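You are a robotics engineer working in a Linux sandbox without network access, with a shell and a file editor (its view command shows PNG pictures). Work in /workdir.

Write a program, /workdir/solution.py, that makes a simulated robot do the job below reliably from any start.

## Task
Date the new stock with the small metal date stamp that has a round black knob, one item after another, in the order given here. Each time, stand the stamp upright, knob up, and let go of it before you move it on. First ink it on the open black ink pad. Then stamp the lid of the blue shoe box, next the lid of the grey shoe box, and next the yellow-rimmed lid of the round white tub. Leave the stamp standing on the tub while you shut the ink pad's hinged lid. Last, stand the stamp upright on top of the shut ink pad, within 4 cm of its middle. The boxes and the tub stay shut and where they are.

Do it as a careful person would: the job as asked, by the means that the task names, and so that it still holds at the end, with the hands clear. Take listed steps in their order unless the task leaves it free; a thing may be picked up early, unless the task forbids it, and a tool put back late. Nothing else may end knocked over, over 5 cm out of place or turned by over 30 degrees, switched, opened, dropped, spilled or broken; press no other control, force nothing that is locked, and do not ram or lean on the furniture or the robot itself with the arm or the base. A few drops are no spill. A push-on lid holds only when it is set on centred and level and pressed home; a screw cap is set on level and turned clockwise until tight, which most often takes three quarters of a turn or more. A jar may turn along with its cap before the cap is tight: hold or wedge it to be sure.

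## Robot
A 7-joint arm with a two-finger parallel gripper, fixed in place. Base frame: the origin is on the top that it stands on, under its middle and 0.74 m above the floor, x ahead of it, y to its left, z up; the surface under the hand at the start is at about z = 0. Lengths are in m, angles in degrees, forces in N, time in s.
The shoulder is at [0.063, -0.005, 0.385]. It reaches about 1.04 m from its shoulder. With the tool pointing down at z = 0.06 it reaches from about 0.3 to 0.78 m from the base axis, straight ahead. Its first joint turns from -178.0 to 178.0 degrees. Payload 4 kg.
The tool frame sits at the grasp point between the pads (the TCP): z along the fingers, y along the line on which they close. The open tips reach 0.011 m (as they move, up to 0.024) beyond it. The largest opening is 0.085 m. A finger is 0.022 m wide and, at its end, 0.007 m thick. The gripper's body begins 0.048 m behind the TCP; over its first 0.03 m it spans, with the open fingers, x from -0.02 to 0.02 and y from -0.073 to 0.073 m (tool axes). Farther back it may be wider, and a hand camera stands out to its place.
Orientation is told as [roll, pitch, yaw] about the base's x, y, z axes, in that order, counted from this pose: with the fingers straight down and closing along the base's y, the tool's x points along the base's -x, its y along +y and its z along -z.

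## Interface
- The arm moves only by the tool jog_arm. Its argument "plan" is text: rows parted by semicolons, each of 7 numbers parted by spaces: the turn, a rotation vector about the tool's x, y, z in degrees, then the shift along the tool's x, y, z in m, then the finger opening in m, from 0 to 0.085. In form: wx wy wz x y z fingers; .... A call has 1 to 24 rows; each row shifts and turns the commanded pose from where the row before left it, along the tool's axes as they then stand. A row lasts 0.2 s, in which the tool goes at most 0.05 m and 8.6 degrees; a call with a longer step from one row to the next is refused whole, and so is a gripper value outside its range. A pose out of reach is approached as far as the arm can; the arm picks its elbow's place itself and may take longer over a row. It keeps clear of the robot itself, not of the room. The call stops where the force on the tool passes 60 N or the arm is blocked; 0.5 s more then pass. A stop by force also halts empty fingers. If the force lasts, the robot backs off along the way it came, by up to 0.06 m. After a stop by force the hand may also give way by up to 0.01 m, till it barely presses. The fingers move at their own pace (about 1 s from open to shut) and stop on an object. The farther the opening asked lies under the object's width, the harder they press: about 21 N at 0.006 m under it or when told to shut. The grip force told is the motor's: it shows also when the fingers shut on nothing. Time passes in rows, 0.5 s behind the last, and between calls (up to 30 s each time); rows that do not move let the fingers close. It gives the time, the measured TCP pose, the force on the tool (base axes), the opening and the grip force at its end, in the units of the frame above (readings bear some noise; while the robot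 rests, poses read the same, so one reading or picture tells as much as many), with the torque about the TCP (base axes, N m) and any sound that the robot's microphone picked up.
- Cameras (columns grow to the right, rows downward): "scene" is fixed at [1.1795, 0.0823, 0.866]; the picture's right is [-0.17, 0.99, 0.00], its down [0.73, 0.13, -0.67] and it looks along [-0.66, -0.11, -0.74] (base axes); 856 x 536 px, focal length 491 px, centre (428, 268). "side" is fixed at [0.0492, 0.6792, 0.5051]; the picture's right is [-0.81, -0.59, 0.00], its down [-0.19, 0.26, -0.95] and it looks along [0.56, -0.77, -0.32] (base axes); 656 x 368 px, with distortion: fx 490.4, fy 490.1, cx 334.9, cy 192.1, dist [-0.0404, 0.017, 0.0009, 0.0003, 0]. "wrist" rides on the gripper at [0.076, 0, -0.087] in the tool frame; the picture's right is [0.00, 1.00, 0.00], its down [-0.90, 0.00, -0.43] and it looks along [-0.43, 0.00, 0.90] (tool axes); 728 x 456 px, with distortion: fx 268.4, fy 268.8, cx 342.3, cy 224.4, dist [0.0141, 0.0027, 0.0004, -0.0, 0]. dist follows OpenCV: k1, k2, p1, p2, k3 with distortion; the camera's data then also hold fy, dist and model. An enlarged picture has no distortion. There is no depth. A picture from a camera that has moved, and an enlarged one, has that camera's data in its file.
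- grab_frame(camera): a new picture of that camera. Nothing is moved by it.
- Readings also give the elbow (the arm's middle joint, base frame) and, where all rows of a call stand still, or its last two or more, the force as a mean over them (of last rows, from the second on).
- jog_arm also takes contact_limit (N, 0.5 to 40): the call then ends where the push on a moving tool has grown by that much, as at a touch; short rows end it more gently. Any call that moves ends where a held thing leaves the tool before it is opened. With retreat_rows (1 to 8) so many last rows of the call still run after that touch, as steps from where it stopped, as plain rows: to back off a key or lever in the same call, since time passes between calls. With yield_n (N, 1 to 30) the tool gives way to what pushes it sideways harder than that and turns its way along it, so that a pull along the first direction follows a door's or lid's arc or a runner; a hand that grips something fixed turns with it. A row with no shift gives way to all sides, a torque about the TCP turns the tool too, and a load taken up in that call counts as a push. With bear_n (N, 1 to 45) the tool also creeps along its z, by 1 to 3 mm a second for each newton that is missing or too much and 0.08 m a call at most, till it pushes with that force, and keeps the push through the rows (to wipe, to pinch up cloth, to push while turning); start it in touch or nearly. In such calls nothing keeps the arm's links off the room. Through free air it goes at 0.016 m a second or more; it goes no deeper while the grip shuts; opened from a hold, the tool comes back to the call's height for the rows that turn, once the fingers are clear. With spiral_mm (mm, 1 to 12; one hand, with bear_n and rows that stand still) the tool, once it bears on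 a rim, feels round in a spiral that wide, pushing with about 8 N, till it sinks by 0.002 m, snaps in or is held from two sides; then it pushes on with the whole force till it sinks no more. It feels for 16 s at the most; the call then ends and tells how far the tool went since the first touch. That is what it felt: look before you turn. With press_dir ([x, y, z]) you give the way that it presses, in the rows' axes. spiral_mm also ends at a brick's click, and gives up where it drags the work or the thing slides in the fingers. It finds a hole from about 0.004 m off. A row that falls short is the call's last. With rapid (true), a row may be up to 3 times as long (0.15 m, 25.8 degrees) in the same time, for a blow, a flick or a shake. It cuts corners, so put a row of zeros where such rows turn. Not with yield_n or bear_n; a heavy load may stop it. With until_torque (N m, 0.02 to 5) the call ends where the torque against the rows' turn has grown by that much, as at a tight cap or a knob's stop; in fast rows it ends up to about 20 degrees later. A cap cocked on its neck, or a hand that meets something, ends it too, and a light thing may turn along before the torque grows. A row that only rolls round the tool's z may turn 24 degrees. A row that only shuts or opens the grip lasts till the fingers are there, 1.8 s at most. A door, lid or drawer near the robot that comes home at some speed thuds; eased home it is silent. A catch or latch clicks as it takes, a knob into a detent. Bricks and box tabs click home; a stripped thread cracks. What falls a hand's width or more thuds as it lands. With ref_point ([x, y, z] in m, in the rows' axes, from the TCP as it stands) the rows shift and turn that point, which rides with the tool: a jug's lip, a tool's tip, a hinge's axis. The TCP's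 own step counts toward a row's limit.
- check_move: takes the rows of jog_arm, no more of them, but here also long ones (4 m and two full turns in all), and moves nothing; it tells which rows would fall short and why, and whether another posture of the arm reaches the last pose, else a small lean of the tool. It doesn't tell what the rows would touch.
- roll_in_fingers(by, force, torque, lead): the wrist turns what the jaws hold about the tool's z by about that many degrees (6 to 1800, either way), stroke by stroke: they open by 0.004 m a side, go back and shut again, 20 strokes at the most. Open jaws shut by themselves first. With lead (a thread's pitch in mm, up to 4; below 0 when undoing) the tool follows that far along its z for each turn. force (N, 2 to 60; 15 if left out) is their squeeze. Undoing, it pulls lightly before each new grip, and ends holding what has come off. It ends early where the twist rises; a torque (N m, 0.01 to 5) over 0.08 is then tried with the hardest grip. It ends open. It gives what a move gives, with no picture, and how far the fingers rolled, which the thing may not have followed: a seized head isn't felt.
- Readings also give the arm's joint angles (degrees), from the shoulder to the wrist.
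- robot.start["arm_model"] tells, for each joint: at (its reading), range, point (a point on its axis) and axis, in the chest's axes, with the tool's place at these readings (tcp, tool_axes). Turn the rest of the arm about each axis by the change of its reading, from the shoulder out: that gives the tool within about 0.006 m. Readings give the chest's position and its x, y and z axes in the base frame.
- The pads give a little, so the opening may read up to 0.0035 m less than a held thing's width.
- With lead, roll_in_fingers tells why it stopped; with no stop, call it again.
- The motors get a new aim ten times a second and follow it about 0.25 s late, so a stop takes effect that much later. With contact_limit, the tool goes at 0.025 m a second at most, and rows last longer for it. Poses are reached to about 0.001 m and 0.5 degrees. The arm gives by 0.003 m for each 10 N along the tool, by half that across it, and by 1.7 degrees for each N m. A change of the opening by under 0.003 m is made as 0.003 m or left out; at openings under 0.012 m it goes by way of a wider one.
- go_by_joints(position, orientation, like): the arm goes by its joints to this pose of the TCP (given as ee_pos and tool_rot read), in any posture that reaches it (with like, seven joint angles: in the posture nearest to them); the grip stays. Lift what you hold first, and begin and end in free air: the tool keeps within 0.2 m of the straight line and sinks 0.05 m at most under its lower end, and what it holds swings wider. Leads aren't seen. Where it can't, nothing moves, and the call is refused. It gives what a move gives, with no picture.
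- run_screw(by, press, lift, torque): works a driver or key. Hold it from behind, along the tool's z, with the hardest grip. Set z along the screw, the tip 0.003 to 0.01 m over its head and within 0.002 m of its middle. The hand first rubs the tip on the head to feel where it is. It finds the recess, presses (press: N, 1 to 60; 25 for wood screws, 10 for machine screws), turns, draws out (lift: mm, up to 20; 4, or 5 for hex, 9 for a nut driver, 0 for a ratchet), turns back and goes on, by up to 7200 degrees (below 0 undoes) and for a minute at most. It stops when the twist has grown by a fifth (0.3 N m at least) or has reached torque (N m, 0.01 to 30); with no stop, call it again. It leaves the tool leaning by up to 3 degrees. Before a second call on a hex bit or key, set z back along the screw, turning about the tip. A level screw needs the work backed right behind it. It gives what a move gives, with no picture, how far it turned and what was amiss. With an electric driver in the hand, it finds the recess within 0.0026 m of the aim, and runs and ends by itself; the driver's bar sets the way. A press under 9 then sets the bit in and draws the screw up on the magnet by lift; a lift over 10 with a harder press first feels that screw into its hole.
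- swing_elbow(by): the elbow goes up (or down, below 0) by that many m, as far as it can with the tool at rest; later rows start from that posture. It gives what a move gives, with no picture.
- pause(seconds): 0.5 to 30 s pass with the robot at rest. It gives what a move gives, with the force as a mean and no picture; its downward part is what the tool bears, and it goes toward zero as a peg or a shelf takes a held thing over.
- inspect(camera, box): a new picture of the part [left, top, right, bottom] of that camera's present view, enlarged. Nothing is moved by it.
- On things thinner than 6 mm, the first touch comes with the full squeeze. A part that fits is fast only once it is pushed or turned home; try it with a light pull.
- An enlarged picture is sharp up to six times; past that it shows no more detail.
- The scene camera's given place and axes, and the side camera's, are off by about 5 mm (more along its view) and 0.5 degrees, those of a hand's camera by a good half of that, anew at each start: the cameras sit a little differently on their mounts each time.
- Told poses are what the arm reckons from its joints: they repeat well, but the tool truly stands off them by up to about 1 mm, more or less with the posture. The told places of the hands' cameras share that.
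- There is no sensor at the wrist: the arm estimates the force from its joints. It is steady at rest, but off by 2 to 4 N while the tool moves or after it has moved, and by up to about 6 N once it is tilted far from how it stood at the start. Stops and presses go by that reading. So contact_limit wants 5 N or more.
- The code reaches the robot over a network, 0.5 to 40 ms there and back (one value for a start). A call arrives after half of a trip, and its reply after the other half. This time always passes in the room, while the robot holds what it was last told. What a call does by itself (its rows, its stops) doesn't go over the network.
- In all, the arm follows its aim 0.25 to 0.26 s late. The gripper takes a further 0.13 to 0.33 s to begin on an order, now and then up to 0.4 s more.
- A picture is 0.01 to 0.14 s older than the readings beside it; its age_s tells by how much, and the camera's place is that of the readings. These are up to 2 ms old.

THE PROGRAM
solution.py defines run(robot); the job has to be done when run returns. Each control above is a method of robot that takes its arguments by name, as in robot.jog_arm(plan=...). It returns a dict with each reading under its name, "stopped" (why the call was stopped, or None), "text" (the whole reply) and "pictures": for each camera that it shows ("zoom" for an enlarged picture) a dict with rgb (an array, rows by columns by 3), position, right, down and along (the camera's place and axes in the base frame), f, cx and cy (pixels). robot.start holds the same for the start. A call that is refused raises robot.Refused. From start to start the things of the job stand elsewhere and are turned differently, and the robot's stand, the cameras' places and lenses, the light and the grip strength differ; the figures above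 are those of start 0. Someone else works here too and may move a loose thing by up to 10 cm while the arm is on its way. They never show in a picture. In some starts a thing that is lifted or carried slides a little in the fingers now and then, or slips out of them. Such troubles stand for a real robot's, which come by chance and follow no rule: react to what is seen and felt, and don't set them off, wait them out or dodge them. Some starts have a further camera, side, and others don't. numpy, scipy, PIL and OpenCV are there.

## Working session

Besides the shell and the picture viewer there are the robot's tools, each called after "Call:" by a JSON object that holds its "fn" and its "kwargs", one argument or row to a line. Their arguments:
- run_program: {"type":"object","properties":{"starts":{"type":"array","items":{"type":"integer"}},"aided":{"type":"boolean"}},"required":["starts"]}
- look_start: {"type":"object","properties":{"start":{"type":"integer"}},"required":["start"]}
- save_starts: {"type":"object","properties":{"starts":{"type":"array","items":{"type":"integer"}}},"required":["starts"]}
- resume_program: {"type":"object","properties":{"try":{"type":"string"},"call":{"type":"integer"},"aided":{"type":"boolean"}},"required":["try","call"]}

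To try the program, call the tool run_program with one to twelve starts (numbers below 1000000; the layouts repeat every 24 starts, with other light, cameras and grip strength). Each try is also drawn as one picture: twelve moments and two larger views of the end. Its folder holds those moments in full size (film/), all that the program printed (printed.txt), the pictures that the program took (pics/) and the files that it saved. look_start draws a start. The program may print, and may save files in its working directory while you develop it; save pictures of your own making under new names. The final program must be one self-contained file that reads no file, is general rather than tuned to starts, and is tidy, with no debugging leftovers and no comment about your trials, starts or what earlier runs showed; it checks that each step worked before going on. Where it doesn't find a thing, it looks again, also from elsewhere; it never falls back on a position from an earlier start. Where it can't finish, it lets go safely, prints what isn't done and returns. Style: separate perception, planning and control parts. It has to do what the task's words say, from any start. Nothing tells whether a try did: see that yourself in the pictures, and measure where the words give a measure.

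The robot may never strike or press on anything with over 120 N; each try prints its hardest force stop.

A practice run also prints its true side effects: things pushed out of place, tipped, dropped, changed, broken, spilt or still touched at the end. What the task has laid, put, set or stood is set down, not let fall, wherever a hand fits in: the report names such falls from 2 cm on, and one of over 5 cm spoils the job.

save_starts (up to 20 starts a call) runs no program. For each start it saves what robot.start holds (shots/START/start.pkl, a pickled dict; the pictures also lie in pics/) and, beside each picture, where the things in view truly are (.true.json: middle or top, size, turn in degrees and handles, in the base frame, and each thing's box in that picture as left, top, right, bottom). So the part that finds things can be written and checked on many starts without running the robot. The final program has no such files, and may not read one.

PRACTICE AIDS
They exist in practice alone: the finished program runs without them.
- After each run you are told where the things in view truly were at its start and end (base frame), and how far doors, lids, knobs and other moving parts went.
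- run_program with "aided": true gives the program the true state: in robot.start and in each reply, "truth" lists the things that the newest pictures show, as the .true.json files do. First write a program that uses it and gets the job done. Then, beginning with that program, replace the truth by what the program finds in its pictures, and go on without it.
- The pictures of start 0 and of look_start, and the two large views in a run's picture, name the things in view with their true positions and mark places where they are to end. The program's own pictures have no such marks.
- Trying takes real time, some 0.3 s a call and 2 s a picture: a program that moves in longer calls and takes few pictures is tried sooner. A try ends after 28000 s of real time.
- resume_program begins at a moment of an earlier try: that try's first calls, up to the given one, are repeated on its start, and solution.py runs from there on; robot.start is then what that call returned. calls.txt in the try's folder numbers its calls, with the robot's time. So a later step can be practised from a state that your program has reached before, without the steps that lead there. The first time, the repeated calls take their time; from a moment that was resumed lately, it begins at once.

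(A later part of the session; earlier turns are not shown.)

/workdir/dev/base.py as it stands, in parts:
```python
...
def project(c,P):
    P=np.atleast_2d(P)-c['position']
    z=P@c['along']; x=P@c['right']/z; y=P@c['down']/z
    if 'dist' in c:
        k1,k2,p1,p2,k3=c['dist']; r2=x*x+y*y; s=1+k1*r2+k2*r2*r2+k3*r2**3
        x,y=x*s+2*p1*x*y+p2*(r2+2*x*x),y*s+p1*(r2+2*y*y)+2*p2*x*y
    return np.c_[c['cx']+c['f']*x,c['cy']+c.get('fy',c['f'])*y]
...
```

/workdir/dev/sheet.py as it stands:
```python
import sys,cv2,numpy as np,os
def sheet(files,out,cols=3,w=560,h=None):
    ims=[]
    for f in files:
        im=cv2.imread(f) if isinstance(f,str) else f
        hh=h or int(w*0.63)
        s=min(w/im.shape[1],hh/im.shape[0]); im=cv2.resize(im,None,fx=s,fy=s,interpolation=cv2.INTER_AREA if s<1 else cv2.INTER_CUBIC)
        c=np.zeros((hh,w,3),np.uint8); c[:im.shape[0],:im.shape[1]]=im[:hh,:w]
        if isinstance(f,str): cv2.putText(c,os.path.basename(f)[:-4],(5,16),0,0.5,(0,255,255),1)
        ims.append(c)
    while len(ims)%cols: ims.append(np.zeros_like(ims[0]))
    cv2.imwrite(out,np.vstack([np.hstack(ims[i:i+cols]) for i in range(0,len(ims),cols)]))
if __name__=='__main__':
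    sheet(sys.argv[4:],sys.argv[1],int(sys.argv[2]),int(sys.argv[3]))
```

View /workdir/dev/s.png

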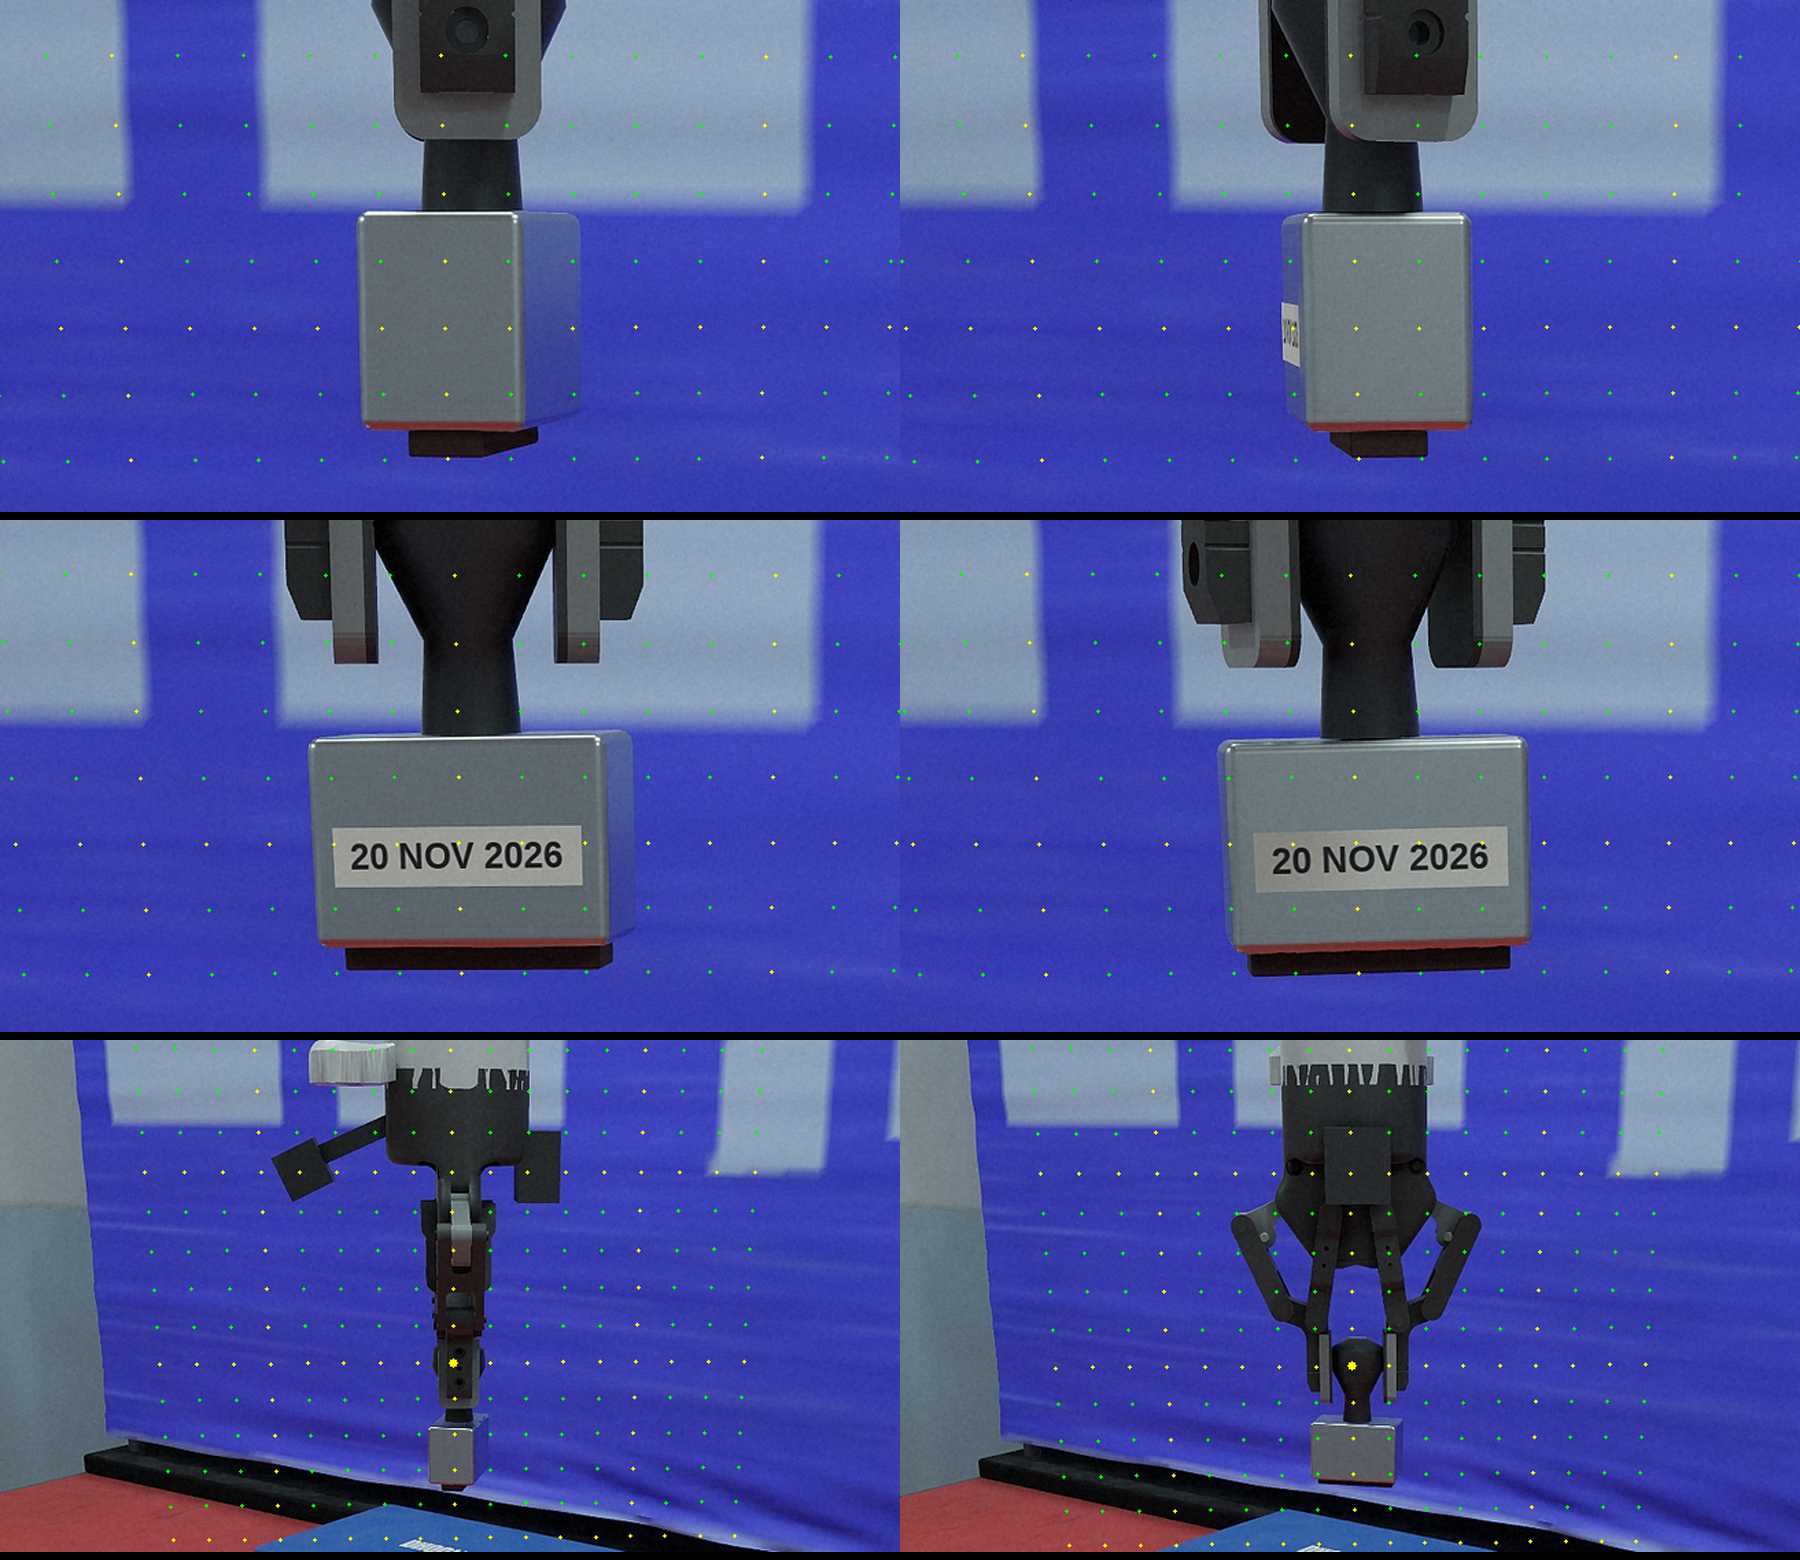

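```bash
cd /workdir; python3 -c "
import pickle,numpy as np
for s in range(20):
    d=pickle.load(open(f'shots/{s}/start.pkl','rb')); m=d['arm_model']; P=np.array(m['point'])
    print(s,d['chest position'],P[0],np.round([np.linalg.norm(P[3]-P[1]),np.linalg.norm(P[5]-P[3]),np.linalg.norm(m['tcp']-P[5])],4),d['joint angles'],m['range'][3], d['pictures']['side']['position'])
"
cat > dev/g2.py <<'EOF'
import sys; sys.path.insert(0,'dev')
from base import *
from sheet import sheet
ims=[]
for s in (3,10,15,7):
    d=pickle.load(open(f'shots/{s}/start.pkl','rb')); c=d['pictures']['scene']; im=c['rgb'][:,:,::-1].copy()
    for z,col in((0.07,(0,255,0)),(0.105,(0,255,255))):
        u=project(c,np.array([[0.13,-0.12,z],[0.13,0.24,z],[-0.07,0.24,z],[-0.07,-0.12,z]]))
        cv2.polylines(im,[u.round().astype(np.int32)],True,col,1)
    ims.append(im)
for n in ('shutw','shut'):
    r=pickle.load(open(f'runs/003_start0/{n}.pkl','rb')); ims.append(list(r['pictures'].values())[0]['rgb'][:,:,::-1].copy())
sheet(ims,'dev/s.png',2,700)
EOF
python3 dev/g2.py
```

```text
0 [0.0001, -0.0001, 0.3847] [ 0.06    0.     -0.1283] [0.4209 0.3144 0.3095] [32.0, 19.5, -12.7, 82.4, 4.3, 78.5, 135.2] [2.0, 145.0] [0.0492 0.6792 0.5051]
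1 [0.0, 0.0002, 0.3849] [ 0.06    0.     -0.1283] [0.4208 0.3145 0.3095] [12.9, 27.9, 39.6, 79.4, -17.7, 79.0, -153.2] [2.0, 145.0] [0.7012 0.8401 0.4367]
2 [0.0, -0.0001, 0.3847] [ 0.06    0.     -0.1283] [0.4208 0.3144 0.3095] [84.6, 21.8, -4.1, 86.7, 1.6, 71.5, 91.2] [2.0, 145.0] [-0.6696  1.0271  0.4916]
3 [-0.0002, -0.0001, 0.3849] [ 0.06    0.     -0.1283] [0.4208 0.3144 0.3095] [-51.2, 20.5, 3.7, 95.9, -1.3, 63.5, -124.6] [2.0, 145.0] [0.3996 1.1602 0.6359]
4 [0.0001, 0.0, 0.3848] [ 0.06    0.     -0.1283] [0.4208 0.3144 0.3095] [-5.3, 34.4, -62.2, 83.9, 30.5, 80.0, 121.8] [2.0, 145.0] [1.4448 0.2171 0.3547]
5 [-0.0002, -0.0001, 0.3848] [ 0.06    0.     -0.1283] [0.4209 0.3144 0.3095] [-39.8, 25.2, -64.2, 92.0, 23.2, 77.5, 152.7] [2.0, 145.0] [0.4501 1.1222 0.7611]
6 [0.0001, 0.0, 0.3849] [ 0.06    0.     -0.1283] [0.4208 0.3144 0.3095] [51.5, 16.1, -3.3, 86.8, 0.9, 77.2, 125.2] [2.0, 145.0] [-0.0745  0.7539  0.3742]
7 [-0.0001, 0.0001, 0.3849] [ 0.06    0.     -0.1283] [0.4208 0.3144 0.3095] [51.1, 25.5, -6.0, 82.7, 2.7, 71.8, 122.6] [2.0, 145.0] [ 1.486  -0.0068  0.7049]
8 [0.0001, -0.0001, 0.3846] [ 0.06    0.     -0.1283] [0.4209 0.3145 0.3095] [-21.4, 27.9, 24.7, 79.5, -11.7, 75.0, -133.6] [2.0, 145.0] [ 1.5371 -0.0919  0.4569]
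9 [0.0, 0.0002, 0.3849] [ 0.06    0.     -0.1283] [0.4208 0.3143 0.3095] [-35.7, 25.1, -64.0, 91.4, 23.1, 78.1, 149.0] [2.0, 145.0] [0.3428 0.8286 0.493 ]
10 [0.0, -0.0001, 0.3848] [ 0.06    0.     -0.1283] [0.4208 0.3145 0.3095] [-21.8, 27.4, 24.2, 77.9, -11.2, 77.0, -133.9] [2.0, 145.0] [ 1.4791 -0.5989  0.4345]
11 [-0.0, 0.0, 0.3849] [ 0.06    0.     -0.1283] [0.4208 0.3146 0.3095] [-5.1, 34.8, -42.7, 79.4, 23.7, 74.8, 141.3] [2.0, 145.0] [-0.1474  0.5835  0.5713]
12 [0.0001, -0.0001, 0.3846] [ 0.06    0.     -0.1283] [0.4209 0.3144 0.3095] [-35.3, 32.7, -65.4, 80.2, 29.5, 85.5, 151.3] [2.0, 145.0] [0.0644 0.6006 0.4893]
13 [-0.0, 0.0, 0.3846] [ 0.06    0.     -0.1283] [0.4208 0.3145 0.3095] [-23.5, 37.4, -54.2, 83.1, 30.6, 75.1, 147.0] [2.0, 145.0] [0.1799 1.1421 0.428 ]
14 [0.0, -0.0, 0.3849] [ 0.06    0.     -0.1283] [0.4208 0.3144 0.3095] [-34.7, 18.8, 9.0, 81.7, -2.8, 79.8, -136.2] [2.0, 145.0] [1.3681 0.2282 0.5264]
15 [0.0, -0.0, 0.3848] [ 0.06    0.     -0.1283] [0.4208 0.3144 0.3095] [-27.2, 26.9, -64.0, 92.6, 24.8, 76.2, 139.6] [2.0, 145.0] [1.2138 0.9988 0.4516]
16 [-0.0, -0.0001, 0.3849] [ 0.06    0.     -0.1283] [0.4209 0.3144 0.3095] [19.7, 16.1, 53.7, 94.5, -13.4, 76.2, -143.8] [2.0, 145.0] [-0.1686  1.0482  0.5265]
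17 [0.0001, 0.0, 0.3849] [ 0.06    0.     -0.1283] [0.4208 0.3144 0.3095] [35.5, 29.1, -7.9, 76.8, 4.0, 74.3, 136.5] [2.0, 145.0] [0.2547 0.8371 0.5659]
18 [-0.0001, -0.0002, 0.3848] [ 0.06    0.     -0.1283] [0.4208 0.3144 0.3095] [33.4, 27.6, -9.2, 77.6, 4.4, 75.1, 137.2] [2.0, 145.0] [ 1.4695 -0.1019  0.4741]
19 [-0.0001, -0.0, 0.3847] [ 0.06    0.     -0.1283] [0.4208 0.3144 0.3095] [9.1, 33.2, 45.1, 87.6, -24.5, 69.4, -140.0] [2.0, 145.0] [0.2585 1.1328 0.5831]
```

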